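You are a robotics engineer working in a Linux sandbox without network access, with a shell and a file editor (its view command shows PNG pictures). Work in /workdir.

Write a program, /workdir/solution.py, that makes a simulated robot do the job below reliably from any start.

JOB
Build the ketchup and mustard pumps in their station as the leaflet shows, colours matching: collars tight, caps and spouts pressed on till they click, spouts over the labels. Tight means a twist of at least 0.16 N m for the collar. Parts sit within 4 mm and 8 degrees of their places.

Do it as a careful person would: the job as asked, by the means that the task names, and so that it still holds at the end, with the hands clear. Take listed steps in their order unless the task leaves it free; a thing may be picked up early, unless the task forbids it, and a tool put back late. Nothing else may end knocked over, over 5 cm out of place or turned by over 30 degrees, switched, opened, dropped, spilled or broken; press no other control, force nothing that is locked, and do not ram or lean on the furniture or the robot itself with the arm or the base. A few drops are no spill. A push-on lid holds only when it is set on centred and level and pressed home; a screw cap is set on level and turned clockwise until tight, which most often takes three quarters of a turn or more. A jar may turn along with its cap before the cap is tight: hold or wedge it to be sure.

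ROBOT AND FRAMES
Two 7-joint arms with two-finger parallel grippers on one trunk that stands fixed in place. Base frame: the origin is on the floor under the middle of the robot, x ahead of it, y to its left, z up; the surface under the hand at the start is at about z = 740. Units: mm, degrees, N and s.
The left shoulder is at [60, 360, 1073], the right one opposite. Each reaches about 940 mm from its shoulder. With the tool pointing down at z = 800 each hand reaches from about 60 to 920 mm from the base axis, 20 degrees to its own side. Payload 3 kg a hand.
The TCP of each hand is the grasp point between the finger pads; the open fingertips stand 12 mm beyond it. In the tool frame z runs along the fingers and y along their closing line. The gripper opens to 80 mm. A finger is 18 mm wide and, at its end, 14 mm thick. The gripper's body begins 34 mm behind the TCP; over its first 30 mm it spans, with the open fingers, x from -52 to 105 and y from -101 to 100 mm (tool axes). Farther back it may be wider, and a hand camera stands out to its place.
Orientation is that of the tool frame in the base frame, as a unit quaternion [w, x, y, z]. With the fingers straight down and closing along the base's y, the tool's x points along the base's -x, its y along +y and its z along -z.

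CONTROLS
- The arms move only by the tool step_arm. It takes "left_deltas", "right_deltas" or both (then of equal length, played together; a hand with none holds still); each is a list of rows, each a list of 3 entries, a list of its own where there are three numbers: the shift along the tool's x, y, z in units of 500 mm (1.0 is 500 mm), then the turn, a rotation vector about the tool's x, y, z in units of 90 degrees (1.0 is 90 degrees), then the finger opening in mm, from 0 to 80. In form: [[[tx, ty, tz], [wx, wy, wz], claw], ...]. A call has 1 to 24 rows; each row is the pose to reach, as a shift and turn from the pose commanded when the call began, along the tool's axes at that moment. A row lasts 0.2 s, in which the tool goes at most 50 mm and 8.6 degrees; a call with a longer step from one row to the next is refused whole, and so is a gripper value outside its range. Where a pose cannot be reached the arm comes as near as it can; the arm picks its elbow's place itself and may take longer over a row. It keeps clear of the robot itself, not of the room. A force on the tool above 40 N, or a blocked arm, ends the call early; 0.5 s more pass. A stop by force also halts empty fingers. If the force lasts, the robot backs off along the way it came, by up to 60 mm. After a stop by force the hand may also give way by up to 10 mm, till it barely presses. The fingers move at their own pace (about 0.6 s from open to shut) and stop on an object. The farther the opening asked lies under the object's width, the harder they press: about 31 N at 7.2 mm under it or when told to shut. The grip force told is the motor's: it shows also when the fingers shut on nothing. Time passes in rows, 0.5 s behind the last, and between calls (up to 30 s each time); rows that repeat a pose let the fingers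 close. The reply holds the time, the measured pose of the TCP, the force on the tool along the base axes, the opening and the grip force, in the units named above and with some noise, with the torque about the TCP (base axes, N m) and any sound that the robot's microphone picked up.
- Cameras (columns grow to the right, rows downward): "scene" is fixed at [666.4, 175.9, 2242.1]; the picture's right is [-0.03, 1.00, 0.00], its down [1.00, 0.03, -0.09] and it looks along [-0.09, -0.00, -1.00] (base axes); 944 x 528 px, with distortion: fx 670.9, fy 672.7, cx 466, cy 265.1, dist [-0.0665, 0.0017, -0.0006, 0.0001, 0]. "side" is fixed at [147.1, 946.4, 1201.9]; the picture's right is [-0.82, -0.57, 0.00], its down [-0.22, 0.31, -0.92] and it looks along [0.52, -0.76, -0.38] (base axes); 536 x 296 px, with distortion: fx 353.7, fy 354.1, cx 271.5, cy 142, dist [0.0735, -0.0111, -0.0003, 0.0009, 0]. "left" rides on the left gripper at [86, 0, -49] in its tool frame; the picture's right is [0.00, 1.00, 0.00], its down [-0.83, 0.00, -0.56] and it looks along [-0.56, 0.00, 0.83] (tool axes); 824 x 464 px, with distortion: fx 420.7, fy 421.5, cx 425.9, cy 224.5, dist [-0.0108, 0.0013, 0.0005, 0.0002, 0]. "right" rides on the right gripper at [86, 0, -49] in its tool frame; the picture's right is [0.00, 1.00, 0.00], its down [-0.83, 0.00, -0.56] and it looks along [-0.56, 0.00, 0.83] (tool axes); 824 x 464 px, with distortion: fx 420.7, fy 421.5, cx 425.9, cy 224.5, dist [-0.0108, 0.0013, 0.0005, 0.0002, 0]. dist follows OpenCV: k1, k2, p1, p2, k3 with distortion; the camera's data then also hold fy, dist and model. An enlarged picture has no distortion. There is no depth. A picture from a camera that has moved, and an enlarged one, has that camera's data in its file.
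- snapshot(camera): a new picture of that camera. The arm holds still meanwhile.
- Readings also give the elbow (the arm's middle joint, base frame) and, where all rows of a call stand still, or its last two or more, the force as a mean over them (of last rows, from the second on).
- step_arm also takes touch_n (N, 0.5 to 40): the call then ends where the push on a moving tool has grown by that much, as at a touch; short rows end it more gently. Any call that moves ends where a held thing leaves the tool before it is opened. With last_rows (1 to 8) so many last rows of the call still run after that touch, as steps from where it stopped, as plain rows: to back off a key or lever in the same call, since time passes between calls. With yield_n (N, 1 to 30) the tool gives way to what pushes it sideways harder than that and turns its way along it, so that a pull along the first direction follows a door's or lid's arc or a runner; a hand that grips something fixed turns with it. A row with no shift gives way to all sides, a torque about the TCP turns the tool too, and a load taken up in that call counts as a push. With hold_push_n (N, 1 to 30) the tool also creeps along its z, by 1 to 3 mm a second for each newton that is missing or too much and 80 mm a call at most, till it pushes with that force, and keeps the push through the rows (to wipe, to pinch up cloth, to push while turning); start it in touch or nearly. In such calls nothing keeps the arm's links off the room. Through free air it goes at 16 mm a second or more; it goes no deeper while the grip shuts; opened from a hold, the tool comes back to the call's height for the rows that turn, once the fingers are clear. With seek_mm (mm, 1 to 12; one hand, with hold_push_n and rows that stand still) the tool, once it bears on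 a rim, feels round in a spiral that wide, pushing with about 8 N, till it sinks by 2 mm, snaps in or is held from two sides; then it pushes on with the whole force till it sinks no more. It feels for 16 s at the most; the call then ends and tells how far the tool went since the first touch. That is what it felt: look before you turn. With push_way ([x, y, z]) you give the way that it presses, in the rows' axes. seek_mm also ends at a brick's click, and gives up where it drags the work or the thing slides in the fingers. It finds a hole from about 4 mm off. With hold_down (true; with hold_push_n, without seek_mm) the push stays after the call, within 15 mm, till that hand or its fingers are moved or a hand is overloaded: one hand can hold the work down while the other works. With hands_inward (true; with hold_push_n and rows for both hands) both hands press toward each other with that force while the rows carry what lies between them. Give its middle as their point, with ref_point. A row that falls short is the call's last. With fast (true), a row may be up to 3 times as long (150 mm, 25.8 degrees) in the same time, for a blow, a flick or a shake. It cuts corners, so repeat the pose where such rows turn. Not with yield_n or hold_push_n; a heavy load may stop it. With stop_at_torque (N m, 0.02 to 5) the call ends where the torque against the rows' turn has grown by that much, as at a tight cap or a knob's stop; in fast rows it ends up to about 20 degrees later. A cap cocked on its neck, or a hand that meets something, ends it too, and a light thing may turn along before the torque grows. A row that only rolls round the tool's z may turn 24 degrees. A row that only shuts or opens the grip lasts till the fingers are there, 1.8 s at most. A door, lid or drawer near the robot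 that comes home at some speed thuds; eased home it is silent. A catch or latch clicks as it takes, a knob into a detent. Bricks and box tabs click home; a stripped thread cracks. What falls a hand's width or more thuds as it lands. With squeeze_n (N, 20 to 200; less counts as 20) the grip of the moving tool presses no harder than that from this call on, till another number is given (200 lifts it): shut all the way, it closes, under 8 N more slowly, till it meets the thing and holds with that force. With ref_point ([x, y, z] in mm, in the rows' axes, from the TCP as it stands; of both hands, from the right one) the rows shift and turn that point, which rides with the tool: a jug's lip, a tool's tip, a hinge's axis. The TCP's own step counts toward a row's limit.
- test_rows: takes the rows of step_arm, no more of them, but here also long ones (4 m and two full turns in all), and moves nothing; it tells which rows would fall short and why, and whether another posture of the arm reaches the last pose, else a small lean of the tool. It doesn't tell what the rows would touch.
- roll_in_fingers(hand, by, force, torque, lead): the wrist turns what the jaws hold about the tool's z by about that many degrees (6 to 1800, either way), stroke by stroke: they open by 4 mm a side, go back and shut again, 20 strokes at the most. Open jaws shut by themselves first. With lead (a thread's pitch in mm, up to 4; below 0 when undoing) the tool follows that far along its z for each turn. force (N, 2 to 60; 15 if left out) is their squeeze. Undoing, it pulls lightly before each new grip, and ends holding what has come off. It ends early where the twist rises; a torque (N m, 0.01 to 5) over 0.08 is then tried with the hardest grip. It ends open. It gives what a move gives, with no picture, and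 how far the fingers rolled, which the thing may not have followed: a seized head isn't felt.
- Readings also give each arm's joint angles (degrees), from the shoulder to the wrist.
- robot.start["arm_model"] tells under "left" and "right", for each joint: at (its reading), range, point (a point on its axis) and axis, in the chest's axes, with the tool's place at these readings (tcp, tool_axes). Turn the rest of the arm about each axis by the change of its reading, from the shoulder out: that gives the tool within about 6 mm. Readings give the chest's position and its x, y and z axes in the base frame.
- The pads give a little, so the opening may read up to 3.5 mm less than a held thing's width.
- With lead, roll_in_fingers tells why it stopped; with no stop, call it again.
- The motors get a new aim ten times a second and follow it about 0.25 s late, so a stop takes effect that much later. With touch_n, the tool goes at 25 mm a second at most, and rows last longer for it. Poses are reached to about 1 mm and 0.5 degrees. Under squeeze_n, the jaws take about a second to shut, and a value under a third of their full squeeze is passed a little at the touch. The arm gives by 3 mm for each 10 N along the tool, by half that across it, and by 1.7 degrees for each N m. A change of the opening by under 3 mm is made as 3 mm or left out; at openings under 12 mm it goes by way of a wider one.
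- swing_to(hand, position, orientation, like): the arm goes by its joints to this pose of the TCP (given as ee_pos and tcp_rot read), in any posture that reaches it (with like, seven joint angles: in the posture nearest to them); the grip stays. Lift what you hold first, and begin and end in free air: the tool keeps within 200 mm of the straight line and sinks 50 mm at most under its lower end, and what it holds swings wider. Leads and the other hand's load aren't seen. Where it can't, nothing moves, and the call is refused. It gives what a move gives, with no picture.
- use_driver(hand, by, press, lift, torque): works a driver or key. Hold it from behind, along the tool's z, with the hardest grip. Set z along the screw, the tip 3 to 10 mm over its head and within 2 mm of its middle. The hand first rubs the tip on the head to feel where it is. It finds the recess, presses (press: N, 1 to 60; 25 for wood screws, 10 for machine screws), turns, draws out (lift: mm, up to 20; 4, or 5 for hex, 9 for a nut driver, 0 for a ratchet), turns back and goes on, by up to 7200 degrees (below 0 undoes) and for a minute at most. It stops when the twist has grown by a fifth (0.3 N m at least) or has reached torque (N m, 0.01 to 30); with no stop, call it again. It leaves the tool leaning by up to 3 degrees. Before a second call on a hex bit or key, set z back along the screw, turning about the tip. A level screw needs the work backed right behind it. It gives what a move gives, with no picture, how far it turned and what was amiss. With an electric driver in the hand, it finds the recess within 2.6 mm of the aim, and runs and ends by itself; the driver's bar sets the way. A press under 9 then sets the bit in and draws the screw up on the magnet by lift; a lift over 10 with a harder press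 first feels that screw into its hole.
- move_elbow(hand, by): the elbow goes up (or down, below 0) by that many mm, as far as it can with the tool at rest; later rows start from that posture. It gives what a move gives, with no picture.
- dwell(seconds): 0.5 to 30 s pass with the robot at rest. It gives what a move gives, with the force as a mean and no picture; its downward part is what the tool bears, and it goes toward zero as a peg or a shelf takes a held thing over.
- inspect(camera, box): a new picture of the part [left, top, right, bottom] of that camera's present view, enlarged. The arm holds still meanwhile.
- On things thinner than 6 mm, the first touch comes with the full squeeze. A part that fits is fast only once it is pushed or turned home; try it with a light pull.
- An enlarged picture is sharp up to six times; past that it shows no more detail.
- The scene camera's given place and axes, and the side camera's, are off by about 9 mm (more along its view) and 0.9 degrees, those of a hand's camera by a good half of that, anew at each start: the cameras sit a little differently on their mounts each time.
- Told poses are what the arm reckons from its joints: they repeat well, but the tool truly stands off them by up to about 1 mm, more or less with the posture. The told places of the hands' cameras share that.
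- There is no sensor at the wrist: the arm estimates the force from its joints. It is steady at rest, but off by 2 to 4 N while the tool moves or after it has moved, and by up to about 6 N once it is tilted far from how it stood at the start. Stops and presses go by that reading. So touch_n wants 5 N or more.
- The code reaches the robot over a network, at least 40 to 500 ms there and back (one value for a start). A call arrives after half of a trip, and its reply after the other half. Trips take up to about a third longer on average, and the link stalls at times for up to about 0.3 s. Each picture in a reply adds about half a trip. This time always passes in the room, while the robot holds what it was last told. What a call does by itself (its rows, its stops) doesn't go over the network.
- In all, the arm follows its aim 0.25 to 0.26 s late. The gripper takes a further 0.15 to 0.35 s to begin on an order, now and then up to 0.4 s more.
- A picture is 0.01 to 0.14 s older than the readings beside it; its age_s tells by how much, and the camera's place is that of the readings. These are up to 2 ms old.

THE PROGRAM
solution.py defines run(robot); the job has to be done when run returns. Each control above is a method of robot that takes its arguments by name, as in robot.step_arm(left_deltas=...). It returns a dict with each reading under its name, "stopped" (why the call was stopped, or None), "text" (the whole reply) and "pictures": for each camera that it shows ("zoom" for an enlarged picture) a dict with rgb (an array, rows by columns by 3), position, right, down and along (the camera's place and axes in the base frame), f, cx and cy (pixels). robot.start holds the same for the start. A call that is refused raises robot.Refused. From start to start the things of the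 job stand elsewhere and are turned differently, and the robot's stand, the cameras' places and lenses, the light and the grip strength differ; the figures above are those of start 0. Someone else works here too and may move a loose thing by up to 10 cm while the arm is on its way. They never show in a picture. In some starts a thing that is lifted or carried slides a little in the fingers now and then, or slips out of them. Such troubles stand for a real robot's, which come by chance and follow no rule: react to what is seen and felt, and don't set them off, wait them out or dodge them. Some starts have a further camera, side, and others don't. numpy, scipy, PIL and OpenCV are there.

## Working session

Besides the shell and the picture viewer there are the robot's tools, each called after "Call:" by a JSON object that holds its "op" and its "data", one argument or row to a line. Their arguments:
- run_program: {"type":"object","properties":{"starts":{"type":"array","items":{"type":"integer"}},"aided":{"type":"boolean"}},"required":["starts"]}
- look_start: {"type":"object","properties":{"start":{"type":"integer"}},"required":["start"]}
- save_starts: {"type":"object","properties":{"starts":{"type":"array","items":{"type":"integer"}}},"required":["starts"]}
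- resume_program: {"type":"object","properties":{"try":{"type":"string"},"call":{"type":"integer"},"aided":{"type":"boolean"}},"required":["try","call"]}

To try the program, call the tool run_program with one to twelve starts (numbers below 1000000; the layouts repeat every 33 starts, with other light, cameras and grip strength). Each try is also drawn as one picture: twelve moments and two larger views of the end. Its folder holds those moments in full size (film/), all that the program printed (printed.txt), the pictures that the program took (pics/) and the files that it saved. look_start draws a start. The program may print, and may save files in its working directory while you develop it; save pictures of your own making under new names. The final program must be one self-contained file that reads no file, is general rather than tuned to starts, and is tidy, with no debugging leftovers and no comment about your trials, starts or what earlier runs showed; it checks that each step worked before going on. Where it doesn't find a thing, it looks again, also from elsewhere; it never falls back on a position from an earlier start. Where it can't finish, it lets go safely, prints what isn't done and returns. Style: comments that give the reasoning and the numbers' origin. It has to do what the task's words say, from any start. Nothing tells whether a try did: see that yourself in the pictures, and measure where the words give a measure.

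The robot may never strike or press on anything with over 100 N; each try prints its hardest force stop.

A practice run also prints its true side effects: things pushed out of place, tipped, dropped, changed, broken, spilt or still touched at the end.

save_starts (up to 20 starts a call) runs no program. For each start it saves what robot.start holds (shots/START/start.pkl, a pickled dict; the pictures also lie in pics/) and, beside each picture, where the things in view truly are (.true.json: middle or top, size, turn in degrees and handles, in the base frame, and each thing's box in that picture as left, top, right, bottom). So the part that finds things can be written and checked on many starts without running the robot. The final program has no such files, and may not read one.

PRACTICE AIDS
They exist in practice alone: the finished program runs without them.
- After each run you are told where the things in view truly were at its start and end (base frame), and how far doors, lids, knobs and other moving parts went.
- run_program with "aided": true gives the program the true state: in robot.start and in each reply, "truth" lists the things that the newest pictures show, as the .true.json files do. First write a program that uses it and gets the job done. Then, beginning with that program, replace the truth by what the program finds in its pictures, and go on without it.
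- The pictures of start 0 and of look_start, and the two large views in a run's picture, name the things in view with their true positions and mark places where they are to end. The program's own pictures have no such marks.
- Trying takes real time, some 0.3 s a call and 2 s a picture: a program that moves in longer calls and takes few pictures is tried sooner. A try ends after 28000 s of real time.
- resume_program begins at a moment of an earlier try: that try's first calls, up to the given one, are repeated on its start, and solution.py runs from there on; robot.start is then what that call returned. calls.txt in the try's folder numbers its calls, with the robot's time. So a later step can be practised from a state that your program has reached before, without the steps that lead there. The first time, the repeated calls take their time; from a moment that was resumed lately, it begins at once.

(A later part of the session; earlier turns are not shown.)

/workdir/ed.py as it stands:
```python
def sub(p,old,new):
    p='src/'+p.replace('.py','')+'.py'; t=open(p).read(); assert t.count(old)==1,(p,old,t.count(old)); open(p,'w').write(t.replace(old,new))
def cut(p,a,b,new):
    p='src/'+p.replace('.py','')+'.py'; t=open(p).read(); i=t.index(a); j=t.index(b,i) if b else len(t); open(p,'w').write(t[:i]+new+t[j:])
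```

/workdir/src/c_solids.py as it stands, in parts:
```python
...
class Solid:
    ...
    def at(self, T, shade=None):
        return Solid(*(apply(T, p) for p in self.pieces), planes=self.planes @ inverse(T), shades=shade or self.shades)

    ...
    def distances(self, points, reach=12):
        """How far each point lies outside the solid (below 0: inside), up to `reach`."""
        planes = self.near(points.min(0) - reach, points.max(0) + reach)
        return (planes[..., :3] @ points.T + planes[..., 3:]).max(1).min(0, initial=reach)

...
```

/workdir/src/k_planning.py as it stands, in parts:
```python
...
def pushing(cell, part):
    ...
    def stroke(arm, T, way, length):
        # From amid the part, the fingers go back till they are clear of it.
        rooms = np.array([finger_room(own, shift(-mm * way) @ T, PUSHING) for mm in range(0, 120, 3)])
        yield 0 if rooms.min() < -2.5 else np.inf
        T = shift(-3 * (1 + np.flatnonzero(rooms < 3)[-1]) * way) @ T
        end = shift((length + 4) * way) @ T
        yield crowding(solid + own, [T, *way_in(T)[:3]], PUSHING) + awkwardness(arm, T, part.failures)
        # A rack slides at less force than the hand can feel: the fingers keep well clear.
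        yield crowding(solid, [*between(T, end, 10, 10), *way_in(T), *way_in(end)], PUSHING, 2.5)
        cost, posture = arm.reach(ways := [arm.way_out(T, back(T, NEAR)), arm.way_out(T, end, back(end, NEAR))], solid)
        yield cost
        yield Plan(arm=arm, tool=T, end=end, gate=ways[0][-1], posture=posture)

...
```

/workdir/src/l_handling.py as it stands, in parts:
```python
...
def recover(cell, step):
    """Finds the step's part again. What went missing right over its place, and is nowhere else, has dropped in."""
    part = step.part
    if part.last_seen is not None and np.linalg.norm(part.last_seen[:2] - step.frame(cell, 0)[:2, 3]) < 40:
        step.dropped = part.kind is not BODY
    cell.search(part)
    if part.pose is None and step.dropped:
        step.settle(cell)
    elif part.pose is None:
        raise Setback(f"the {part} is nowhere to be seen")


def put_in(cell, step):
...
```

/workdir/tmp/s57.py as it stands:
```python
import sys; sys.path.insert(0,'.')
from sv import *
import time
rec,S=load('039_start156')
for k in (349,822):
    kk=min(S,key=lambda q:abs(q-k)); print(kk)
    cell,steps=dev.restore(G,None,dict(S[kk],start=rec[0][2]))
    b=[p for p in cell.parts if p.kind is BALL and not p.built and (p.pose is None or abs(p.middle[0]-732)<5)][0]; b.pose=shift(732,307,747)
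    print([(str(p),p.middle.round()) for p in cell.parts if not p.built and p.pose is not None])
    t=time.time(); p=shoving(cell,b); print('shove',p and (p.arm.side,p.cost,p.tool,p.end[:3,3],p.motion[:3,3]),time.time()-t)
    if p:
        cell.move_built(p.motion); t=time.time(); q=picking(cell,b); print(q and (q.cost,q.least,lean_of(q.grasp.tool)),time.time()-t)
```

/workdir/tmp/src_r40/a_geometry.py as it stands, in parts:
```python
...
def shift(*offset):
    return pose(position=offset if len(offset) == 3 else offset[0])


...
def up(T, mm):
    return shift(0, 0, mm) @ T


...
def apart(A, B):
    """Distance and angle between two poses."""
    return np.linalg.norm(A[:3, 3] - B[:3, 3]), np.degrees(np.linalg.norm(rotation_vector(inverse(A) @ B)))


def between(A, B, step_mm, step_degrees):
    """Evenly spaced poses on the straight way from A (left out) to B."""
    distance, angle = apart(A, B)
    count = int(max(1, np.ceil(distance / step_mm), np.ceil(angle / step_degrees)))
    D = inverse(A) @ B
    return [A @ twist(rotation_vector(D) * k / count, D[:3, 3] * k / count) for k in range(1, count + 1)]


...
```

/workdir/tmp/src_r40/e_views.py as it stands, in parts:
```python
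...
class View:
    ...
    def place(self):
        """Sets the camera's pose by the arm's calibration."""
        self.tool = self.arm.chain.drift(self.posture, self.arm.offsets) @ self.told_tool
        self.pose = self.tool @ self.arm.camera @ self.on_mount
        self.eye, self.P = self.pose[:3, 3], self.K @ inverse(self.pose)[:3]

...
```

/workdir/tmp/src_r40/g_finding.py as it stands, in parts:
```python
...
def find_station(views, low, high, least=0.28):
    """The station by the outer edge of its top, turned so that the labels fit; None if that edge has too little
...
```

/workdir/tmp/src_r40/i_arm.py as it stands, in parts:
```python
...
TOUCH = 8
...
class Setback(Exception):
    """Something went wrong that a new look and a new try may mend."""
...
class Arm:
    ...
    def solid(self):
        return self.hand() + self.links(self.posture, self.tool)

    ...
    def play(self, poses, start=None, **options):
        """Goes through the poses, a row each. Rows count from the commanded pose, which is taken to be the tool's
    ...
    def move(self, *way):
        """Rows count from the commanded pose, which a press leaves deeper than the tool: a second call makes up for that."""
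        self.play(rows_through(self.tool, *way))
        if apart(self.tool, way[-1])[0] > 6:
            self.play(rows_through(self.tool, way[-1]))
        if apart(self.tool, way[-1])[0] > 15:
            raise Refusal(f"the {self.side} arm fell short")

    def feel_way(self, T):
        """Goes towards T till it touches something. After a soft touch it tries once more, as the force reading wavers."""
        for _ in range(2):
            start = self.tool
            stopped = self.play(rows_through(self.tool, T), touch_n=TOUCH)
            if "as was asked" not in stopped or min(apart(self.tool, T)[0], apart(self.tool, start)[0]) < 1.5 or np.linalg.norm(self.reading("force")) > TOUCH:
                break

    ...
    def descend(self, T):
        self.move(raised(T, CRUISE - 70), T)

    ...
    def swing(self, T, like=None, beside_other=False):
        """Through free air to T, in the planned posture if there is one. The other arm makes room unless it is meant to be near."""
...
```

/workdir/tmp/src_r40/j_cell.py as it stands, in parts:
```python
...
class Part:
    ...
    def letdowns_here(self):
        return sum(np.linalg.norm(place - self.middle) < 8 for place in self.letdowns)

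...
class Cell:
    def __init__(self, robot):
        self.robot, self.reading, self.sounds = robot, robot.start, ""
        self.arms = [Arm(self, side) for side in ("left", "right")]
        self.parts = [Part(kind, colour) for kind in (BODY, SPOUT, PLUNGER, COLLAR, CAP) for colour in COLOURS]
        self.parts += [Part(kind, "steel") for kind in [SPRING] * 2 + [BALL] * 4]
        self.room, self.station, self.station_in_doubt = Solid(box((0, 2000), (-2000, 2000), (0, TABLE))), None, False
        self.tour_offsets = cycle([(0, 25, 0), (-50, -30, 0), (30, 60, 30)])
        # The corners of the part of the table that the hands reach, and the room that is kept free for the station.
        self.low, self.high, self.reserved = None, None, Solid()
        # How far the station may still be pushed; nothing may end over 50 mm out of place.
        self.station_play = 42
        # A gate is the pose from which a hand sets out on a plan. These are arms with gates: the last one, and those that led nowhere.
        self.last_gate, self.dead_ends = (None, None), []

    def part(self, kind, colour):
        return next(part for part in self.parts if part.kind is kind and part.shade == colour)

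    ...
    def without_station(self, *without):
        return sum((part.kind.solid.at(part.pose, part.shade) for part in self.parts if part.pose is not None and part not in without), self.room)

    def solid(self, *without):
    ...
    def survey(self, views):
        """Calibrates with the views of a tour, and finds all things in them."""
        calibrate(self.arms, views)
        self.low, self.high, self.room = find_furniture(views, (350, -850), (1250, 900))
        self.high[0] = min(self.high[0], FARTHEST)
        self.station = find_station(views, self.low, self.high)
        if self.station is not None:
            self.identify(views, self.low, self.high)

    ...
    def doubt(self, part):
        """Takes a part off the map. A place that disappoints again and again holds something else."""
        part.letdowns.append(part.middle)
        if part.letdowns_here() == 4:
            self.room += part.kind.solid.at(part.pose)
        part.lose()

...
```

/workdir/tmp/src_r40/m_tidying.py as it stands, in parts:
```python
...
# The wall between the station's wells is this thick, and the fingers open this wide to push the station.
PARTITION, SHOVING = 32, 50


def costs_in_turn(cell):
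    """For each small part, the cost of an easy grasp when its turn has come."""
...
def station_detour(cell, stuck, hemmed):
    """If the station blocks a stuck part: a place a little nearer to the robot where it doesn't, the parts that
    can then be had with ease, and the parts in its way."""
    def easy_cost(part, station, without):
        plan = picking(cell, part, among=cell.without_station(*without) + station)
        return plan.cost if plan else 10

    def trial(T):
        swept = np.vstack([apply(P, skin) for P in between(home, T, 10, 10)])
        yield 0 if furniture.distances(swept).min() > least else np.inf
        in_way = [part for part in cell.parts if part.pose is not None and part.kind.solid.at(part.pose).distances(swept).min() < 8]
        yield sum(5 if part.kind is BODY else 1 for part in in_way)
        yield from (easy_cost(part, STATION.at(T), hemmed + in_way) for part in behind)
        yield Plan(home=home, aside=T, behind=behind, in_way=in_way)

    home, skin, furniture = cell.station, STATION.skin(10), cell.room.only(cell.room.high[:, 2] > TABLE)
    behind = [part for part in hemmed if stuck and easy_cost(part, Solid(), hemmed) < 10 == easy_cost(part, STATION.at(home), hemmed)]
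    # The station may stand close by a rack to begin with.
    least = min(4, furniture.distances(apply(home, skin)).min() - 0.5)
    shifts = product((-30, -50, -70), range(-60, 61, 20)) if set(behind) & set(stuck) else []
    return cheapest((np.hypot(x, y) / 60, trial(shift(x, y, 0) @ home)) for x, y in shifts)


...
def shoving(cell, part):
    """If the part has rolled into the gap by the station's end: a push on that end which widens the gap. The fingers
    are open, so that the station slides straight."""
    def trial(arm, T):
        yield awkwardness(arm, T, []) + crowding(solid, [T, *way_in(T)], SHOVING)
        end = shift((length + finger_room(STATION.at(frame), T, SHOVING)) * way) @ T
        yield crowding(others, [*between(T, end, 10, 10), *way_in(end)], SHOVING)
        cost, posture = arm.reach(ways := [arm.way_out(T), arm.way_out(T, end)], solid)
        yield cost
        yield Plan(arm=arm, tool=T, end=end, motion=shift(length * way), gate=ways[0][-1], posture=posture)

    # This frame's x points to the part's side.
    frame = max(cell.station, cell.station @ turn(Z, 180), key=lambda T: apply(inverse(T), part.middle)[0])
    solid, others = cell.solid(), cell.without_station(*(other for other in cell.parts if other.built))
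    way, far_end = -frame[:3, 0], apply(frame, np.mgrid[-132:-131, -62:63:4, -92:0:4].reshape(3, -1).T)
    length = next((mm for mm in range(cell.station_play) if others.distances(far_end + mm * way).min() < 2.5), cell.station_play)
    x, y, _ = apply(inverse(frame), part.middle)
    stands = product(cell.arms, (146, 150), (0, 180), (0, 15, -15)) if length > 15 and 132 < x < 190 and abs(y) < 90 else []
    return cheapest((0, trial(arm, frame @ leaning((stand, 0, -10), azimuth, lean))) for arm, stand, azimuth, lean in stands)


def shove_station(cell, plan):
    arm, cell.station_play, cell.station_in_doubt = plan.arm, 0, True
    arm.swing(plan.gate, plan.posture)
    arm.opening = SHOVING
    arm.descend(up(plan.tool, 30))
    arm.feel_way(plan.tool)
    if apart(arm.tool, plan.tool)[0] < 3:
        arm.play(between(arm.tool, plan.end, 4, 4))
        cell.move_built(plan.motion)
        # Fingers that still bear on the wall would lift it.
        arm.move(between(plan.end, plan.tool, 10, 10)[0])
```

```bash
cd /workdir; python - <<'E'
from ed import *
sub('j_cell','''        # How far the station may still be pushed; nothing may end over 50 mm out of place.
        self.station_play = 42
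''','''        # Where the station stood at first, and the places of what has passed for a part but seems to be none.
        self.home, self.phantoms = None, Solid()
''')
sub('j_cell','''part.pose is not None and part not in without), self.room)''','''part.pose is not None and part not in without),
                   self.room + self.phantoms)''')
sub('j_cell','''        self.station = find_station(views, self.low, self.high)
''','''        self.station = self.home = find_station(views, self.low, self.high)
''')
sub('j_cell','''        if part.letdowns_here() == 4:
            self.room += part.kind.solid.at(part.pose)''','''        if part.letdowns_here() % 4 == 0:
            self.phantoms += part.kind.solid.at(part.pose)''')
sub('l_handling','''    elif part.pose is None:
        raise Setback(f"the {part} is nowhere to be seen")''','''    elif part.pose is None:
        # Then it may be one of the phantoms after all.
        cell.phantoms = Solid()
        raise Setback(f"the {part} is nowhere to be seen")''')
sub('m_tidying','''PARTITION, SHOVING = 32, 50
''','''PARTITION, SHOVING = 32, 50
# The station is pushed this far at most: nothing may end over 50 mm out of place.
STATION_PLAY = 42
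''')
sub('m_tidying','''end=end, motion=shift(length * way), gate''','''end=end, gate''')
sub('m_tidying','''    length = next((mm for mm in range(cell.station_play) if others.distances(far_end + mm * way).min() < 2.5), cell.station_play)
''','''    play = int(STATION_PLAY - apart(cell.station, cell.home)[0])
    length = next((mm for mm in range(play) if others.distances(far_end + mm * way).min() < 2.5), play)
''')
cut('m_tidying','def shove_station','        arm.move(between(plan.end','''def shove_station(cell, plan):
    arm, cell.station_in_doubt = plan.arm, True
    arm.swing(plan.gate, plan.posture)
    arm.opening = SHOVING
    arm.descend(up(plan.tool, 30))
    arm.feel_way(plan.tool)
    if apart(arm.tool, plan.tool)[0] < 3:
        # The fingers rise a little, so that their friction doesn't press the station to the table, and stop if it jams.
        arm.play(between(arm.tool, up(plan.end, 6), 4, 4), touch_n=2 * TOUCH + 14)
''')
sub('m_tidying','''        arm.move(between(plan.end, plan.tool, 10, 10)[0])''','''        arm.move(plan.tool)''')
sub('m_tidying','touch_n=2 * TOUCH + 14','touch_n=30')
sub('m_tidying','''    home, skin, furniture = cell.station,''','''    home, skin, furniture = cell.home,''')
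E
tail -22 src/m_tidying.py; grep -n "station_play\|\.motion\|phantoms\|\.home" src/*.py dev.py; sed -n '/^class Solid/,/def distances/p' src/c_solids.py; cat build.py
```

```text
    # This frame's x points to the part's side.
    frame = max(cell.station, cell.station @ turn(Z, 180), key=lambda T: apply(inverse(T), part.middle)[0])
    solid, others = cell.solid(), cell.without_station(*(other for other in cell.parts if other.built))
    way, far_end = -frame[:3, 0], apply(frame, np.mgrid[-132:-131, -62:63:4, -92:0:4].reshape(3, -1).T)
    play = int(STATION_PLAY - apart(cell.station, cell.home)[0])
    length = next((mm for mm in range(play) if others.distances(far_end + mm * way).min() < 2.5), play)
    x, y, _ = apply(inverse(frame), part.middle)
    stands = product(cell.arms, (146, 150), (0, 180), (0, 15, -15)) if length > 15 and 132 < x < 190 and abs(y) < 90 else []
    return cheapest((0, trial(arm, frame @ leaning((stand, 0, -10), azimuth, lean))) for arm, stand, azimuth, lean in stands)


def shove_station(cell, plan):
    arm, cell.station_in_doubt = plan.arm, True
    arm.swing(plan.gate, plan.posture)
    arm.opening = SHOVING
    arm.descend(up(plan.tool, 30))
    arm.feel_way(plan.tool)
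    if apart(arm.tool, plan.tool)[0] < 3:
        # The fingers rise a little, so that their friction doesn't press the station to the table, and stop if it jams.
        arm.play(between(arm.tool, up(plan.end, 6), 4, 4), touch_n=30)
        arm.move(plan.tool)
src/j_cell.py:67:        self.home, self.phantoms = None, Solid()
src/j_cell.py:80:                   self.room + self.phantoms)
src/j_cell.py:114:        self.station = self.home = find_station(views, self.low, self.high)
src/j_cell.py:139:            self.phantoms += part.kind.solid.at(part.pose)
src/l_handling.py:228:        # Then it may be one of the phantoms after all.
src/l_handling.py:229:        cell.phantoms = Solid()
src/m_tidying.py:47:    home, skin, furniture = cell.home, STATION.skin(10), cell.room.only(cell.room.high[:, 2] > TABLE)
src/m_tidying.py:69:        log("detour", detour.aside[:3, 3] - detour.home[:3, 3], round(detour.cost, 1), *detour.in_way)
src/m_tidying.py:70:        hemmed, cell.reserved = detour.in_way + hemmed, STATION.at(detour.home) + STATION.at(detour.aside)
src/m_tidying.py:131:    move_station(cell, detour.home)
src/m_tidying.py:149:    play = int(STATION_PLAY - apart(cell.station, cell.home)[0])
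class Solid:
    def __init__(self, *pieces, planes=None, shades=""):
        self.pieces, self.shades = pieces, np.broadcast_to(shades, len(pieces))
        self.planes = np.array([bounding_planes(p) for p in pieces]).reshape(-1, 18, 4) if planes is None else planes
        self.low = np.array([p.min((0, 1)) for p in pieces]).reshape(-1, 3)
        self.high = np.array([p.max((0, 1)) for p in pieces]).reshape(-1, 3)

    def at(self, T, shade=None):
        return Solid(*(apply(T, p) for p in self.pieces), planes=self.planes @ inverse(T), shades=shade or self.shades)

    def __add__(self, other):
        return Solid(*self.pieces, *other.pieces, planes=np.r_[self.planes, other.planes], shades=np.r_[self.shades, other.shades])

    def only(self, chosen):
        return Solid(*(self.pieces[k] for k in np.flatnonzero(chosen)), planes=self.planes[chosen])

    def skin(self, spacing):
        """Points all over the surface."""
        points = []
        for piece in self.pieces:
            ends = piece[[0, -1]].mean(1, keepdims=True) + 0 * piece[:1]
            rings = np.concatenate([ends[:1], piece, ends[1:]])
            for a, b in zip(rings, rings[1:]):
                for t in np.linspace(0, 1, int(np.linalg.norm(b - a, axis=1).max() / spacing) + 2):
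                    ring = a + t * (b - a)
                    edges = zip(ring, np.roll(ring, 1, 0)) if len(ring) == 4 else [[*ring, ring[0]]]
                    points += [evenly(np.array(edge), spacing) for edge in edges]
        points = np.vstack(points)
        # Where points crowd, the outermost one of each small cell is enough.
        points = points[np.argsort(-np.linalg.norm(points - points.mean(0), axis=1))]
        return points[np.unique(np.round(points / (0.7 * spacing)), axis=0, return_index=True)[1]]

    def near(self, low, high):
        return self.planes[(self.low < high).all(1) & (self.high > low).all(1)]

    def distances(self, points, reach=12):
"""build.py [dev|final] [main file]: joins src/*.py into solution.py"""
import glob,sys,re
mode=sys.argv[1]
text='\n\n'.join(open(f).read() for f in sorted(glob.glob('/workdir/src/*.py')))
if mode=='dev':
    if len(sys.argv)>2: text+='\n\n'+open(sys.argv[2]).read()
    text+="\n\n_run = run\n\n\ndef run(robot):\n    import sys\n    sys.path.insert(0, '/workdir')\n    import dev\n    dev.run(_run, robot, globals())\n"
else:
    text=re.sub(r'^ *log\(.*\n','',text,flags=re.M); assert 'log(' not in text.replace('np.log(','')
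compile(text,'solution.py','exec'); open('/workdir/solution.py','w').write(text); print(len(text.splitlines()),'lines')
```

```bash
cd /workdir; python build.py dev; timeout 100 python tmp/s57.py 2>&1 | tail -5; python build.py final; cp solution.py tmp/final_r41.py; cp -r src tmp/src_r41; python -m pyflakes solution.py 2>&1 | head; python - <<'E'
import ast,re,collections
s=open('/workdir/solution.py').read(); t=ast.parse(s)
words=collections.Counter(re.findall(r'\w+',s))
for n in ast.walk(t):
    if isinstance(n,(ast.FunctionDef,ast.ClassDef)) and words[n.name]<2: print('unused',n.name)
    if isinstance(n,(ast.Import,ast.ImportFrom)):
        for a in n.names:
            if words[(a.asname or a.name).split('.')[0]]<2: print('imp',a.name)
    if isinstance(n,ast.Name) and isinstance(n.ctx,ast.Store) and words[n.id]<2: print('name',n.id)
print('truth' in s, 'open(' in s, max(map(len,s.splitlines())))
import importlib.util
sp=importlib.util.spec_from_file_location('s','/workdir/solution.py'); m=importlib.util.module_from_spec(sp); sp.loader.exec_module(m); print('ok')
E
```

```text
2489 lines
                              ~~~~~^^^^^^^^^^^^^^^^^^^^^^^^^
  File "/workdir/src/a_geometry.py", line 86, in apart
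    return np.linalg.norm(A[:3, 3] - B[:3, 3]), np.degrees(np.linalg.norm(rotation_vector(inverse(A) @ B)))
                                     ~^^^^^^^
TypeError: 'NoneType' object is not subscriptable
2456 lines
python3.13: No module named pyflakes
unused __add__
unused __str__
False False 161
ok
```

```bash
cd /workdir; cat tmp/s57.py; sed -i 's/shoving(cell/(setattr(cell,"home",cell.station) or shoving)(cell/' tmp/s57.py; python build.py dev; timeout 100 python tmp/s57.py 2>&1 | tail -5; python build.py final; cmp solution.py tmp/final_r41.py
```

```text
import sys; sys.path.insert(0,'.')
from sv import *
import time
rec,S=load('039_start156')
for k in (349,822):
    kk=min(S,key=lambda q:abs(q-k)); print(kk)
    cell,steps=dev.restore(G,None,dict(S[kk],start=rec[0][2]))
    b=[p for p in cell.parts if p.kind is BALL and not p.built and (p.pose is None or abs(p.middle[0]-732)<5)][0]; b.pose=shift(732,307,747)
    print([(str(p),p.middle.round()) for p in cell.parts if not p.built and p.pose is not None])
    t=time.time(); p=shoving(cell,b); print('shove',p and (p.arm.side,p.cost,p.tool,p.end[:3,3],p.motion[:3,3]),time.time()-t)
    if p:
        cell.move_built(p.motion); t=time.time(); q=picking(cell,b); print(q and (q.cost,q.least,lean_of(q.grasp.tool)),time.time()-t)
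2489 lines
Traceback (most recent call last):
  File "/workdir/tmp/s57.py", line 10, in <module>
    t=time.time(); p=(setattr(cell,"home",cell.station) or shoving)(cell,b); print('shove',p and (p.arm.side,p.cost,p.tool,p.end[:3,3],p.motion[:3,3]),time.time()-t)
                                                                                                                                       ^^^^^^^^
AttributeError: 'Plan' object has no attribute 'motion'
2456 lines
```

Call:
{"op": "run_program", "data": {
  "starts": [215,216,217,218,219,220,221,222,223,224]
}}

```text
start 215: the program ran to its end; ended at 1064 s after 580 calls; force stops 0; side effects: none; picture: runs/041_start215/film.png
truly, at the start (base frame, mm): sauce station middle [658.0, 159.0, 787.0], turned -79.0 degrees; pump body middle [603.0, 663.0, 784.0], turned -74.0 degrees; valve ball middle [537.0, 178.0, 747.0], turned 119.0 degrees; valve ball middle [591.0, 562.0, 755.0], turned -4.0 degrees; spring middle [724.0, 569.0, 783.0], turned 141.0 degrees; plunger middle [554.0, 389.0, 785.0], turned -48.0 degrees; pump body middle [595.0, -192.0, 791.0], turned -56.0 degrees; valve ball middle [583.0, -326.0, 747.0], turned -153.0 degrees; valve ball middle [576.0, -282.0, 747.0], turned 19.0 degrees; spring middle [532.0, 65.0, 775.0], turned -115.0 degrees; plunger middle [836.0, 144.0, 777.0], turned 91.0 degrees; collar middle [500.0, 235.0, 749.0], turned -102.0 degrees; plunger cap middle [487.0, 345.0, 751.0], turned -169.0 degrees; spout middle [473.0, 435.0, 752.0], turned -112.0 degrees; collar middle [505.0, -272.0, 753.0], turned 10.0 degrees; plunger cap middle [592.0, -26.0, 759.0], turned -119.0 degrees
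truly, at the end (base frame, mm): sauce station middle [658.0, 159.0, 787.0], turned -79.0 degrees; pump body middle [647.0, 223.0, 806.0], turned -79.0 degrees; valve ball middle [614.0, 217.0, 847.0], turned -42.0 degrees; valve ball middle [663.0, 226.0, 763.0], turned 22.0 degrees; spring middle [664.0, 226.0, 796.0], turned 47.0 degrees; plunger middle [662.0, 227.0, 869.0], turned -58.0 degrees; pump body middle [672.0, 94.0, 806.0], turned -79.0 degrees; spring middle [689.0, 96.0, 796.0], turned -118.0 degrees; plunger middle [688.0, 96.0, 869.0], turned 128.0 degrees; collar middle [663.0, 226.0, 853.0], turned -112.0 degrees; plunger cap middle [662.0, 227.0, 906.0], turned 104.0 degrees; spout middle [588.0, 211.0, 870.0], turned -78.0 degrees; collar middle [688.0, 97.0, 853.0], turned -63.0 degrees; plunger cap middle [688.0, 96.0, 906.0], turned -43.0 degrees; spout middle [614.0, 82.0, 870.0], turned -78.0 degrees
Both pumps are built.

start 216: the program ran to its end; ended at 1109 s after 578 calls; force stops 0; side effects: none; picture: runs/041_start216/film.png
truly, at the start (base frame, mm): sauce station middle [704.0, 168.0, 787.0], turned 18.0 degrees; pump body middle [749.0, 541.0, 807.0], turned -82.0 degrees; valve ball middle [800.0, 303.0, 747.0], turned 162.0 degrees; valve ball middle [626.0, 459.0, 755.0], turned -154.0 degrees; spring middle [507.0, 189.0, 775.0], turned -65.0 degrees; plunger middle [567.0, 443.0, 785.0], turned -88.0 degrees; pump body middle [735.0, -218.0, 807.0], turned -83.0 degrees; valve ball middle [514.0, 106.0, 747.0], turned -5.0 degrees; valve ball middle [505.0, 276.0, 747.0], turned 18.0 degrees; spring middle [558.0, -286.0, 783.0], turned 148.0 degrees; plunger middle [504.0, 64.0, 777.0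], turned -162.0 degrees; collar middle [484.0, 341.0, 749.0], turned 16.0 degrees; plunger cap middle [712.0, 352.0, 756.0], turned 124.0 degrees; spout middle [525.0, 581.0, 756.0], turned 90.0 degrees; collar middle [791.0, -55.0, 754.0], turned -131.0 degrees; plunger cap middle [607.0, -205.0, 759.0], turned 86.0 degrees
truly, at the end (base frame, mm): sauce station middle [704.0, 169.0, 787.0], turned 18.0 degrees; pump body middle [643.0, 148.0, 806.0], turned 18.0 degrees; valve ball middle [653.0, 116.0, 847.0], turned -54.0 degrees; valve ball middle [638.0, 163.0, 763.0], turned 18.0 degrees; spring middle [637.0, 165.0, 796.0], turned -2.0 degrees; plunger middle [638.0, 163.0, 869.0], turned -80.0 degrees; pump body middle [768.0, 189.0, 806.0], turned 18.0 degrees; valve ball middle [763.0, 204.0, 763.0], turned -67.0 degrees; valve ball middle [779.0, 157.0, 847.0], turned -39.0 degrees; spring middle [763.0, 205.0, 796.0], turned 172.0 degrees; plunger middle [763.0, 204.0, 869.0], turned -145.0 degrees; collar middle [638.0, 163.0, 853.0], turned 26.0 degrees; plunger cap middle [638.0, 163.0, 906.0], turned -155.0 degrees; spout middle [661.0, 91.0, 870.0], turned 18.0 degrees; collar middle [763.0, 204.0, 853.0], turned -120.0 degrees; plunger cap middle [763.0, 204.0, 906.0], turned 115.0 degrees
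Both pumps are built.

start 217: the program ran to its end; ended at 1151 s after 608 calls; force stops 0; side effects: none; picture: runs/041_start217/film.png
truly, at the start (base frame, mm): sauce station middle [715.0, -66.0, 787.0], turned -90.0 degrees; pump body middle [774.0, 331.0, 807.0], turned -91.0 degrees; valve ball middle [801.0, 250.0, 755.0], turned 33.0 degrees; valve ball middle [574.0, -158.0, 747.0], turned 40.0 degrees; spring middle [811.0, -28.0, 775.0], turned -114.0 degrees; plunger middle [838.0, 19.0, 777.0], turned -174.0 degrees; pump body middle [774.0, -397.0, 807.0], turned -89.0 degrees; valve ball middle [658.0, -371.0, 755.0], turned 104.0 degrees; valve ball middle [688.0, -328.0, 755.0], turned -126.0 degrees; spring middle [815.0, -143.0, 775.0], turned -75.0 degrees; plunger middle [522.0, -256.0, 777.0], turned 166.0 degrees; collar middle [567.0, -65.0, 749.0], turned 51.0 degrees; plunger cap middle [538.0, 66.0, 751.0], turned 55.0 degrees; spout middle [542.0, 339.0, 754.0], turned -172.0 degrees; collar middle [890.0, -333.0, 749.0], turned -177.0 degrees; plunger cap middle [535.0, -352.0, 751.0], turned 178.0 degrees
truly, at the end (base frame, mm): sauce station middle [710.0, -69.0, 787.0], turned -92.0 degrees; pump body middle [714.0, -3.0, 806.0], turned -92.0 degrees; valve ball middle [680.0, -2.0, 847.0], turned 154.0 degrees; plunger middle [730.0, -4.0, 869.0], turned -138.0 degrees; pump body middle [708.0, -134.0, 806.0], turned -92.0 degrees; plunger middle [724.0, -135.0, 869.0], turned 157.0 degrees; collar middle [730.0, -4.0, 853.0], turned 46.0 degrees; plunger cap middle [730.0, -4.0, 906.0], turned 48.0 degrees; spout middle [654.0, 0.0, 870.0], turned -94.0 degrees; collar middle [724.0, -135.0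, 853.0], turned 18.0 degrees; plunger cap middle [724.0, -135.0, 906.0], turned -6.0 degrees; spout middle [648.0, -132.0, 870.0], turned -92.0 degrees
Both pumps are built.

start 218: the program ran to its end; ended at 1397 s after 745 calls; force stops 0; side effects: none; picture: runs/041_start218/film.png
truly, at the start (base frame, mm): sauce station middle [703.0, 22.0, 787.0], turned -92.0 degrees; pump body middle [770.0, 345.0, 807.0], turned -90.0 degrees; valve ball middle [690.0, 378.0, 755.0], turned 19.0 degrees; valve ball middle [610.0, 63.0, 747.0], turned 98.0 degrees; spring middle [887.0, 27.0, 775.0], turned 94.0 degrees; plunger middle [823.0, 218.0, 785.0], turned -52.0 degrees; pump body middle [747.0, -366.0, 807.0], turned -89.0 degrees; valve ball middle [808.0, -68.0, 747.0], turned -12.0 degrees; valve ball middle [834.0, -111.0, 747.0], turned 38.0 degrees; spring middle [554.0, -102.0, 775.0], turned 23.0 degrees; plunger middle [548.0, 32.0, 777.0], turned -123.0 degrees; collar middle [559.0, 199.0, 757.0], turned 16.0 degrees; plunger cap middle [583.0, 371.0, 759.0], turned -135.0 degrees; spout middle [686.0, 483.0, 752.0], turned 70.0 degrees; collar middle [865.0, -55.0, 749.0], turned 140.0 degrees; plunger cap middle [639.0, -277.0, 759.0], turned -110.0 degrees
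truly, at the end (base frame, mm): sauce station middle [703.0, 22.0, 787.0], turned -92.0 degrees; pump body middle [707.0, 87.0, 806.0], turned -92.0 degrees; spring middle [722.0, 85.0, 796.0], turned -11.0 degrees; plunger middle [722.0, 86.0, 869.0], turned 15.0 degrees; pump body middle [702.0, -43.0, 806.0], turned -92.0 degrees; valve ball middle [718.0, -44.0, 763.0], turned -174.0 degrees; valve ball middle [673.0, 89.0, 847.0], turned -61.0 degrees; spring middle [719.0, -44.0, 796.0], turned 16.0 degrees; plunger middle [718.0, -44.0, 869.0], turned -121.0 degrees; collar middle [723.0, 86.0, 853.0], turned 15.0 degrees; plunger cap middle [722.0, 86.0, 906.0], turned -143.0 degrees; spout middle [647.0, 90.0, 870.0], turned -94.0 degrees; collar middle [718.0, -44.0, 853.0], turned 29.0 degrees; plunger cap middle [718.0, -44.0, 906.0], turned -67.0 degrees; spout middle [642.0, -41.0, 870.0], turned -92.0 degrees
Both pumps are built.

start 219: the program ran to its end; ended at 1174 s after 678 calls; force stops 0; side effects: none; picture: runs/041_start219/film.png
truly, at the start (base frame, mm): sauce station middle [681.0, -80.0, 787.0], turned 3.0 degrees; pump body middle [772.0, 340.0, 807.0], turned -90.0 degrees; valve ball middle [562.0, 48.0, 747.0], turned 170.0 degrees; valve ball middle [623.0, 55.0, 747.0], turned -130.0 degrees; spring middle [597.0, 107.0, 775.0], turned 34.0 degrees; plunger middle [688.0, 112.0, 777.0], turned -145.0 degrees; pump body middle [818.0, -432.0, 807.0], turned -82.0 degrees; valve ball middle [778.0, -326.0, 755.0], turned 94.0 degrees; valve ball middle [720.0, -285.0, 755.0], turned -148.0 degrees; spring middle [640.0, -198.0, 775.0], turned 74.0 degrees; plunger middle [623.0, -371.0, 785.0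], turned -75.0 degrees; collar middle [848.0, 221.0, 754.0], turned -171.0 degrees; plunger cap middle [677.0, 39.0, 751.0], turned -48.0 degrees; spout middle [563.0, 374.0, 760.0], turned 34.0 degrees; collar middle [543.0, -311.0, 749.0], turned 7.0 degrees; plunger cap middle [879.0, -302.0, 756.0], turned -151.0 degrees
truly, at the end (base frame, mm): sauce station middle [680.0, -80.0, 787.0], turned 2.0 degrees; pump body middle [615.0, -83.0, 806.0], turned 2.0 degrees; valve ball middle [616.0, -117.0, 847.0], turned 142.0 degrees; spring middle [615.0, -67.0, 796.0], turned 38.0 degrees; plunger middle [615.0, -68.0, 869.0], turned -127.0 degrees; pump body middle [747.0, -78.0, 806.0], turned 2.0 degrees; valve ball middle [746.0, -62.0, 763.0], turned 126.0 degrees; valve ball middle [748.0, -112.0, 847.0], turned 152.0 degrees; spring middle [746.0, -60.0, 796.0], turned -23.0 degrees; plunger middle [747.0, -62.0, 869.0], turned -73.0 degrees; collar middle [615.0, -67.0, 853.0], turned 24.0 degrees; plunger cap middle [615.0, -68.0, 906.0], turned 24.0 degrees; spout middle [618.0, -143.0, 870.0], turned 4.0 degrees; collar middle [746.0, -62.0, 853.0], turned -14.0 degrees; plunger cap middle [747.0, -62.0, 906.0], turned -138.0 degrees; spout middle [750.0, -137.0, 870.0], turned 4.0 degrees
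yellow pump's spout: the yellow spout has to be taken anew
Both pumps are built.

start 220: the program ran to its end; ended at 1283 s after 613 calls; force stops 0; side effects: none; picture: runs/041_start220/film.png
truly, at the start (base frame, mm): sauce station middle [712.0, 15.0, 787.0], turned -90.0 degrees; pump body middle [604.0, 499.0, 779.0], turned 13.0 degrees; valve ball middle [547.0, -139.0, 747.0], turned 81.0 degrees; valve ball middle [508.0, 344.0, 747.0], turned 142.0 degrees; spring middle [870.0, 160.0, 775.0], turned 24.0 degrees; plunger middle [683.0, 224.0, 785.0], turned -16.0 degrees; pump body middle [810.0, -355.0, 807.0], turned -92.0 degrees; valve ball middle [522.0, -298.0, 747.0], turned 44.0 degrees; valve ball middle [506.0, -261.0, 747.0], turned 8.0 degrees; spring middle [862.0, 27.0, 775.0], turned -160.0 degrees; plunger middle [874.0, -199.0, 785.0], turned -72.0 degrees; collar middle [569.0, 24.0, 749.0], turned -84.0 degrees; plunger cap middle [721.0, 315.0, 759.0], turned -48.0 degrees; spout middle [564.0, 162.0, 752.0], turned 106.0 degrees; collar middle [743.0, -257.0, 757.0], turned 160.0 degrees; plunger cap middle [595.0, -46.0, 751.0], turned -99.0 degrees
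truly, at the end (base frame, mm): sauce station middle [713.0, 15.0, 787.0], turned -90.0 degrees; pump body middle [713.0, 82.0, 806.0], turned -90.0 degrees; valve ball middle [680.0, 81.0, 847.0], turned -38.0 degrees; spring middle [728.0, 82.0, 796.0], turned 36.0 degrees; plunger middle [728.0, 82.0, 869.0], turned 33.0 degrees; pump body middle [714.0, -51.0, 806.0], turned -89.0 degrees; valve ball middle [730.0, -51.0, 763.0], turned 32.0 degrees; valve ball middle [680.0, -52.0, 847.0], turned 162.0 degrees; spring middle [730.0, -50.0, 796.0], turned 92.0 degrees; plunger middle [729.0, -50.0, 869.0], turned -102.0 degrees; collar middle [729.0, 82.0, 853.0], turned -93.0 degrees; plunger cap middle [728.0, 82.0, 906.0], turned 32.0 degrees; spout middle [653.0, 82.0, 870.0], turned -91.0 degrees; collar middle [730.0, -51.0, 853.0], turned 74.0 degrees; plunger cap middle [729.0, -50.0, 906.0], turned -102.0 degrees; spout middle [654.0, -51.0, 870.0], turned -90.0 degrees
red pump's collar: the red collar isn't where it was
Both pumps are built.

start 221: the program ran to its end; ended at 1331 s after 657 calls; force stops 0; side effects: none; picture: runs/041_start221/film.png
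truly, at the start (base frame, mm): sauce station middle [742.0, -64.0, 787.0], turned 169.0 degrees; pump body middle [810.0, 326.0, 807.0], turned -95.0 degrees; valve ball middle [601.0, 60.0, 747.0], turned 142.0 degrees; valve ball middle [503.0, -77.0, 747.0], turned 167.0 degrees; spring middle [770.0, 87.0, 775.0], turned 110.0 degrees; plunger middle [843.0, 59.0, 777.0], turned -136.0 degrees; pump body middle [727.0, -524.0, 777.0], turned 122.0 degrees; valve ball middle [818.0, -336.0, 755.0], turned -73.0 degrees; valve ball middle [761.0, -290.0, 755.0], turned 177.0 degrees; spring middle [526.0, -454.0, 751.0], turned -82.0 degrees; plunger middle [665.0, -328.0, 785.0], turned -23.0 degrees; collar middle [567.0, 110.0, 749.0], turned 82.0 degrees; plunger cap middle [613.0, 489.0, 751.0], turned -146.0 degrees; spout middle [613.0, 331.0, 760.0], turned 143.0 degrees; collar middle [544.0, -376.0, 756.0], turned 85.0 degrees; plunger cap middle [544.0, -155.0, 751.0], turned -134.0 degrees
truly, at the end (base frame, mm): sauce station middle [742.0, -64.0, 787.0], turned 169.0 degrees; pump body middle [808.0, -77.0, 806.0], turned 168.0 degrees; valve ball middle [804.0, -93.0, 763.0], turned 119.0 degrees; spring middle [805.0, -94.0, 796.0], turned 180.0 degrees; plunger middle [804.0, -93.0, 869.0], turned -63.0 degrees; pump body middle [678.0, -51.0, 806.0], turned 168.0 degrees; spring middle [675.0, -66.0, 796.0], turned -100.0 degrees; plunger middle [675.0, -67.0, 869.0], turned -51.0 degrees; collar middle [804.0, -93.0, 853.0], turned 79.0 degrees; plunger cap middle [804.0, -93.0, 906.0], turned -120.0 degrees; spout middle [820.0, -18.0, 870.0], turned 168.0 degrees; collar middle [675.0, -67.0, 853.0], turned 122.0 degrees; plunger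 cap middle [675.0, -67.0, 906.0], turned -124.0 degrees; spout middle [690.0, 7.0, 870.0], turned 168.0 degrees
red pump's spout: the red spout didn't click
Both pumps are built.

start 222: the program ran to its end; ended at 1917 s after 768 calls; force stops 7, the hardest at 40 N; side effects: none; picture: runs/041_start222/film.png
truly, at the start (base frame, mm): sauce station middle [704.0, 162.0, 787.0], turned -88.0 degrees; pump body middle [770.0, 495.0, 807.0], turned -90.0 degrees; valve ball middle [560.0, 244.0, 747.0], turned 77.0 degrees; valve ball middle [686.0, 562.0, 755.0], turned -45.0 degrees; spring middle [808.0, 107.0, 775.0], turned 148.0 degrees; plunger middle [717.0, 329.0, 785.0], turned 40.0 degrees; pump body middle [770.0, -195.0, 807.0], turned -90.0 degrees; valve ball middle [600.0, 263.0, 747.0], turned 79.0 degrees; valve ball middle [877.0, -112.0, 747.0], turned -143.0 degrees; spring middle [593.0, 85.0, 775.0], turned -167.0 degrees; plunger middle [592.0, 180.0, 777.0], turned 0.0 degrees; collar middle [519.0, 402.0, 749.0], turned -113.0 degrees; plunger cap middle [935.0, 473.0, 751.0], turned 69.0 degrees; spout middle [837.0, 373.0, 757.0], turned 20.0 degrees; collar middle [608.0, -316.0, 749.0], turned 127.0 degrees; plunger cap middle [554.0, 24.0, 751.0], turned 179.0 degrees
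truly, at the end (base frame, mm): sauce station middle [704.0, 162.0, 787.0], turned -88.0 degrees; pump body middle [701.0, 228.0, 806.0], turned -88.0 degrees; valve ball middle [723.0, 97.0, 763.0], turned 71.0 degrees; valve ball middle [717.0, 228.0, 763.0], turned 67.0 degrees; plunger middle [717.0, 229.0, 869.0], turned 98.0 degrees; pump body middle [707.0, 97.0, 806.0], turned -88.0 degrees; valve ball middle [666.0, 226.0, 847.0], turned 131.0 degrees; spring middle [724.0, 98.0, 796.0], turned -161.0 degrees; plunger middle [723.0, 97.0, 869.0], turned -7.0 degrees; collar middle [717.0, 228.0, 853.0], turned -112.0 degrees; plunger cap middle [717.0, 229.0, 906.0], turned 6.0 degrees; spout middle [641.0, 225.0, 870.0], turned -88.0 degrees; collar middle [723.0, 97.0, 853.0], turned 59.0 degrees; plunger cap middle [723.0, 97.0, 906.0], turned 178.0 degrees; spout middle [648.0, 93.0, 870.0], turned -85.0 degrees
yellow pump's body: the red cap isn't where it was
red pump's barrel ball: the right hand got no hold of the steel ball
red pump's barrel ball: the right arm met something
red pump's barrel ball: the right arm met something
yellow pump's outlet ball: the right arm met something
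yellow pump's outlet ball: the right arm met something
yellow pump's outlet ball: the right hand got no hold of the steel ball
yellow pump's outlet ball: the right hand got no hold of the steel ball
yellow pump's outlet ball: the right arm met something
yellow pump's outlet ball: the right arm met something
yellow pump's outlet ball: the right arm met something
Both pumps are built.

start 223: the program ran to its end; ended at 1212 s after 612 calls; force stops 0; side effects: none; picture: runs/041_start223/film.png
truly, at the start (base frame, mm): sauce station middle [670.0, 50.0, 787.0], turned -90.0 degrees; pump body middle [834.0, 377.0, 777.0], turned -105.0 degrees; valve ball middle [788.0, 534.0, 747.0], turned 44.0 degrees; valve ball middle [754.0, 96.0, 747.0], turned 28.0 degrees; spring middle [609.0, 441.0, 783.0], turned 127.0 degrees; plunger middle [542.0, 409.0, 785.0], turned 112.0 degrees; pump body middle [717.0, -283.0, 807.0], turned -89.0 degrees; valve ball middle [556.0, -53.0, 747.0], turned -38.0 degrees; valve ball middle [456.0, -112.0, 747.0], turned 146.0 degrees; spring middle [786.0, -31.0, 775.0], turned -163.0 degrees; plunger middle [858.0, -259.0, 777.0], turned 3.0 degrees; collar middle [694.0, 219.0, 755.0], turned 79.0 degrees; plunger cap middle [569.0, 514.0, 751.0], turned -88.0 degrees; spout middle [548.0, 121.0, 752.0], turned -151.0 degrees; collar middle [680.0, -125.0, 757.0], turned -70.0 degrees; plunger cap middle [790.0, -178.0, 756.0], turned -17.0 degrees
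truly, at the end (base frame, mm): sauce station middle [670.0, 49.0, 787.0], turned -91.0 degrees; pump body middle [672.0, 114.0, 806.0], turned -91.0 degrees; valve ball middle [688.0, 114.0, 763.0], turned 67.0 degrees; spring middle [689.0, 113.0, 796.0], turned 148.0 degrees; plunger middle [688.0, 114.0, 869.0], turned 116.0 degrees; pump body middle [670.0, -16.0, 806.0], turned -91.0 degrees; valve ball middle [636.0, -16.0, 847.0], turned -35.0 degrees; valve ball middle [686.0, -17.0, 763.0], turned 47.0 degrees; plunger middle [687.0, -17.0, 869.0], turned -6.0 degrees; collar middle [688.0, 114.0, 853.0], turned 33.0 degrees; plunger cap middle [688.0, 114.0, 906.0], turned -81.0 degrees; spout middle [612.0, 114.0, 870.0], turned -90.0 degrees; collar middle [686.0, -17.0, 853.0], turned -47.0 degrees; plunger cap middle [687.0, -17.0, 906.0], turned -29.0 degrees; spout middle [611.0, -16.0, 870.0], turned -91.0 degrees
Both pumps are built.

start 224: the program ran to its end; ended at 1218 s after 599 calls; force stops 0; side effects: none; picture: runs/041_start224/film.png
truly, at the start (base frame, mm): sauce station middle [679.0, -61.0, 787.0], turned -89.0 degrees; pump body middle [720.0, 295.0, 807.0], turned -90.0 degrees; valve ball middle [550.0, 187.0, 755.0], turned -96.0 degrees; valve ball middle [827.0, 206.0, 747.0], turned -37.0 degrees; spring middle [529.0, -3.0, 775.0], turned 54.0 degrees; plunger middle [531.0, 245.0, 785.0], turned 170.0 degrees; pump body middle [708.0, -387.0, 807.0], turned -91.0 degrees; valve ball middle [825.0, -449.0, 747.0], turned -117.0 degrees; valve ball middle [525.0, -163.0, 747.0], turned -108.0 degrees; spring middle [815.0, -240.0, 775.0], turned 175.0 degrees; plunger middle [782.0,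 -159.0, 777.0], turned 120.0 degrees; collar middle [466.0, 233.0, 749.0], turned 82.0 degrees; plunger cap middle [512.0, 91.0, 751.0], turned -176.0 degrees; spout middle [604.0, 402.0, 752.0], turned 124.0 degrees; collar middle [864.0, -303.0, 749.0], turned -57.0 degrees; plunger cap middle [540.0, -514.0, 751.0], turned 88.0 degrees
truly, at the end (base frame, mm): sauce station middle [680.0, -61.0, 787.0], turned -89.0 degrees; pump body middle [680.0, 4.0, 806.0], turned -89.0 degrees; spring middle [696.0, 3.0, 796.0], turned 64.0 degrees; plunger middle [696.0, 4.0, 869.0], turned -179.0 degrees; pump body middle [681.0, -128.0, 806.0], turned -89.0 degrees; spring middle [697.0, -127.0, 796.0], turned 171.0 degrees; plunger middle [697.0, -128.0, 869.0], turned 113.0 degrees; collar middle [696.0, 4.0, 853.0], turned 79.0 degrees; plunger cap middle [696.0, 4.0, 906.0], turned -113.0 degrees; spout middle [620.0, 2.0, 870.0], turned -87.0 degrees; collar middle [697.0, -128.0, 853.0], turned 63.0 degrees; plunger cap middle [697.0, -128.0, 906.0], turned -46.0 degrees; spout middle [622.0, -129.0, 870.0], turned -89.0 degrees
red pump's body: the red body slipped out of the left hand
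Both pumps are built.
```

```bash
cd /workdir; ls runs/041_start222 runs/041_start222/film; grep -n -i "limit\|block\|stopp" runs/041_start222/calls.txt | head -40 | cut -c1-260; head -3 runs/041_start222/calls.txt | cut -c1-300
```

```text
runs/041_start222:
calls.txt
film
film.png
pics
printed.txt
solution.py

runs/041_start222/film:
00_0s.png
01_36s.png
02_88s.png
03_163s.png
04_281s.png
05_415s.png
06_678s.png
07_928s.png
08_1145s.png
09_1351s.png
10_1666s.png
11_1917s.png
1 2.4 s swing_to
2 6.2 s swing_to
3 7.4 s dwell
```

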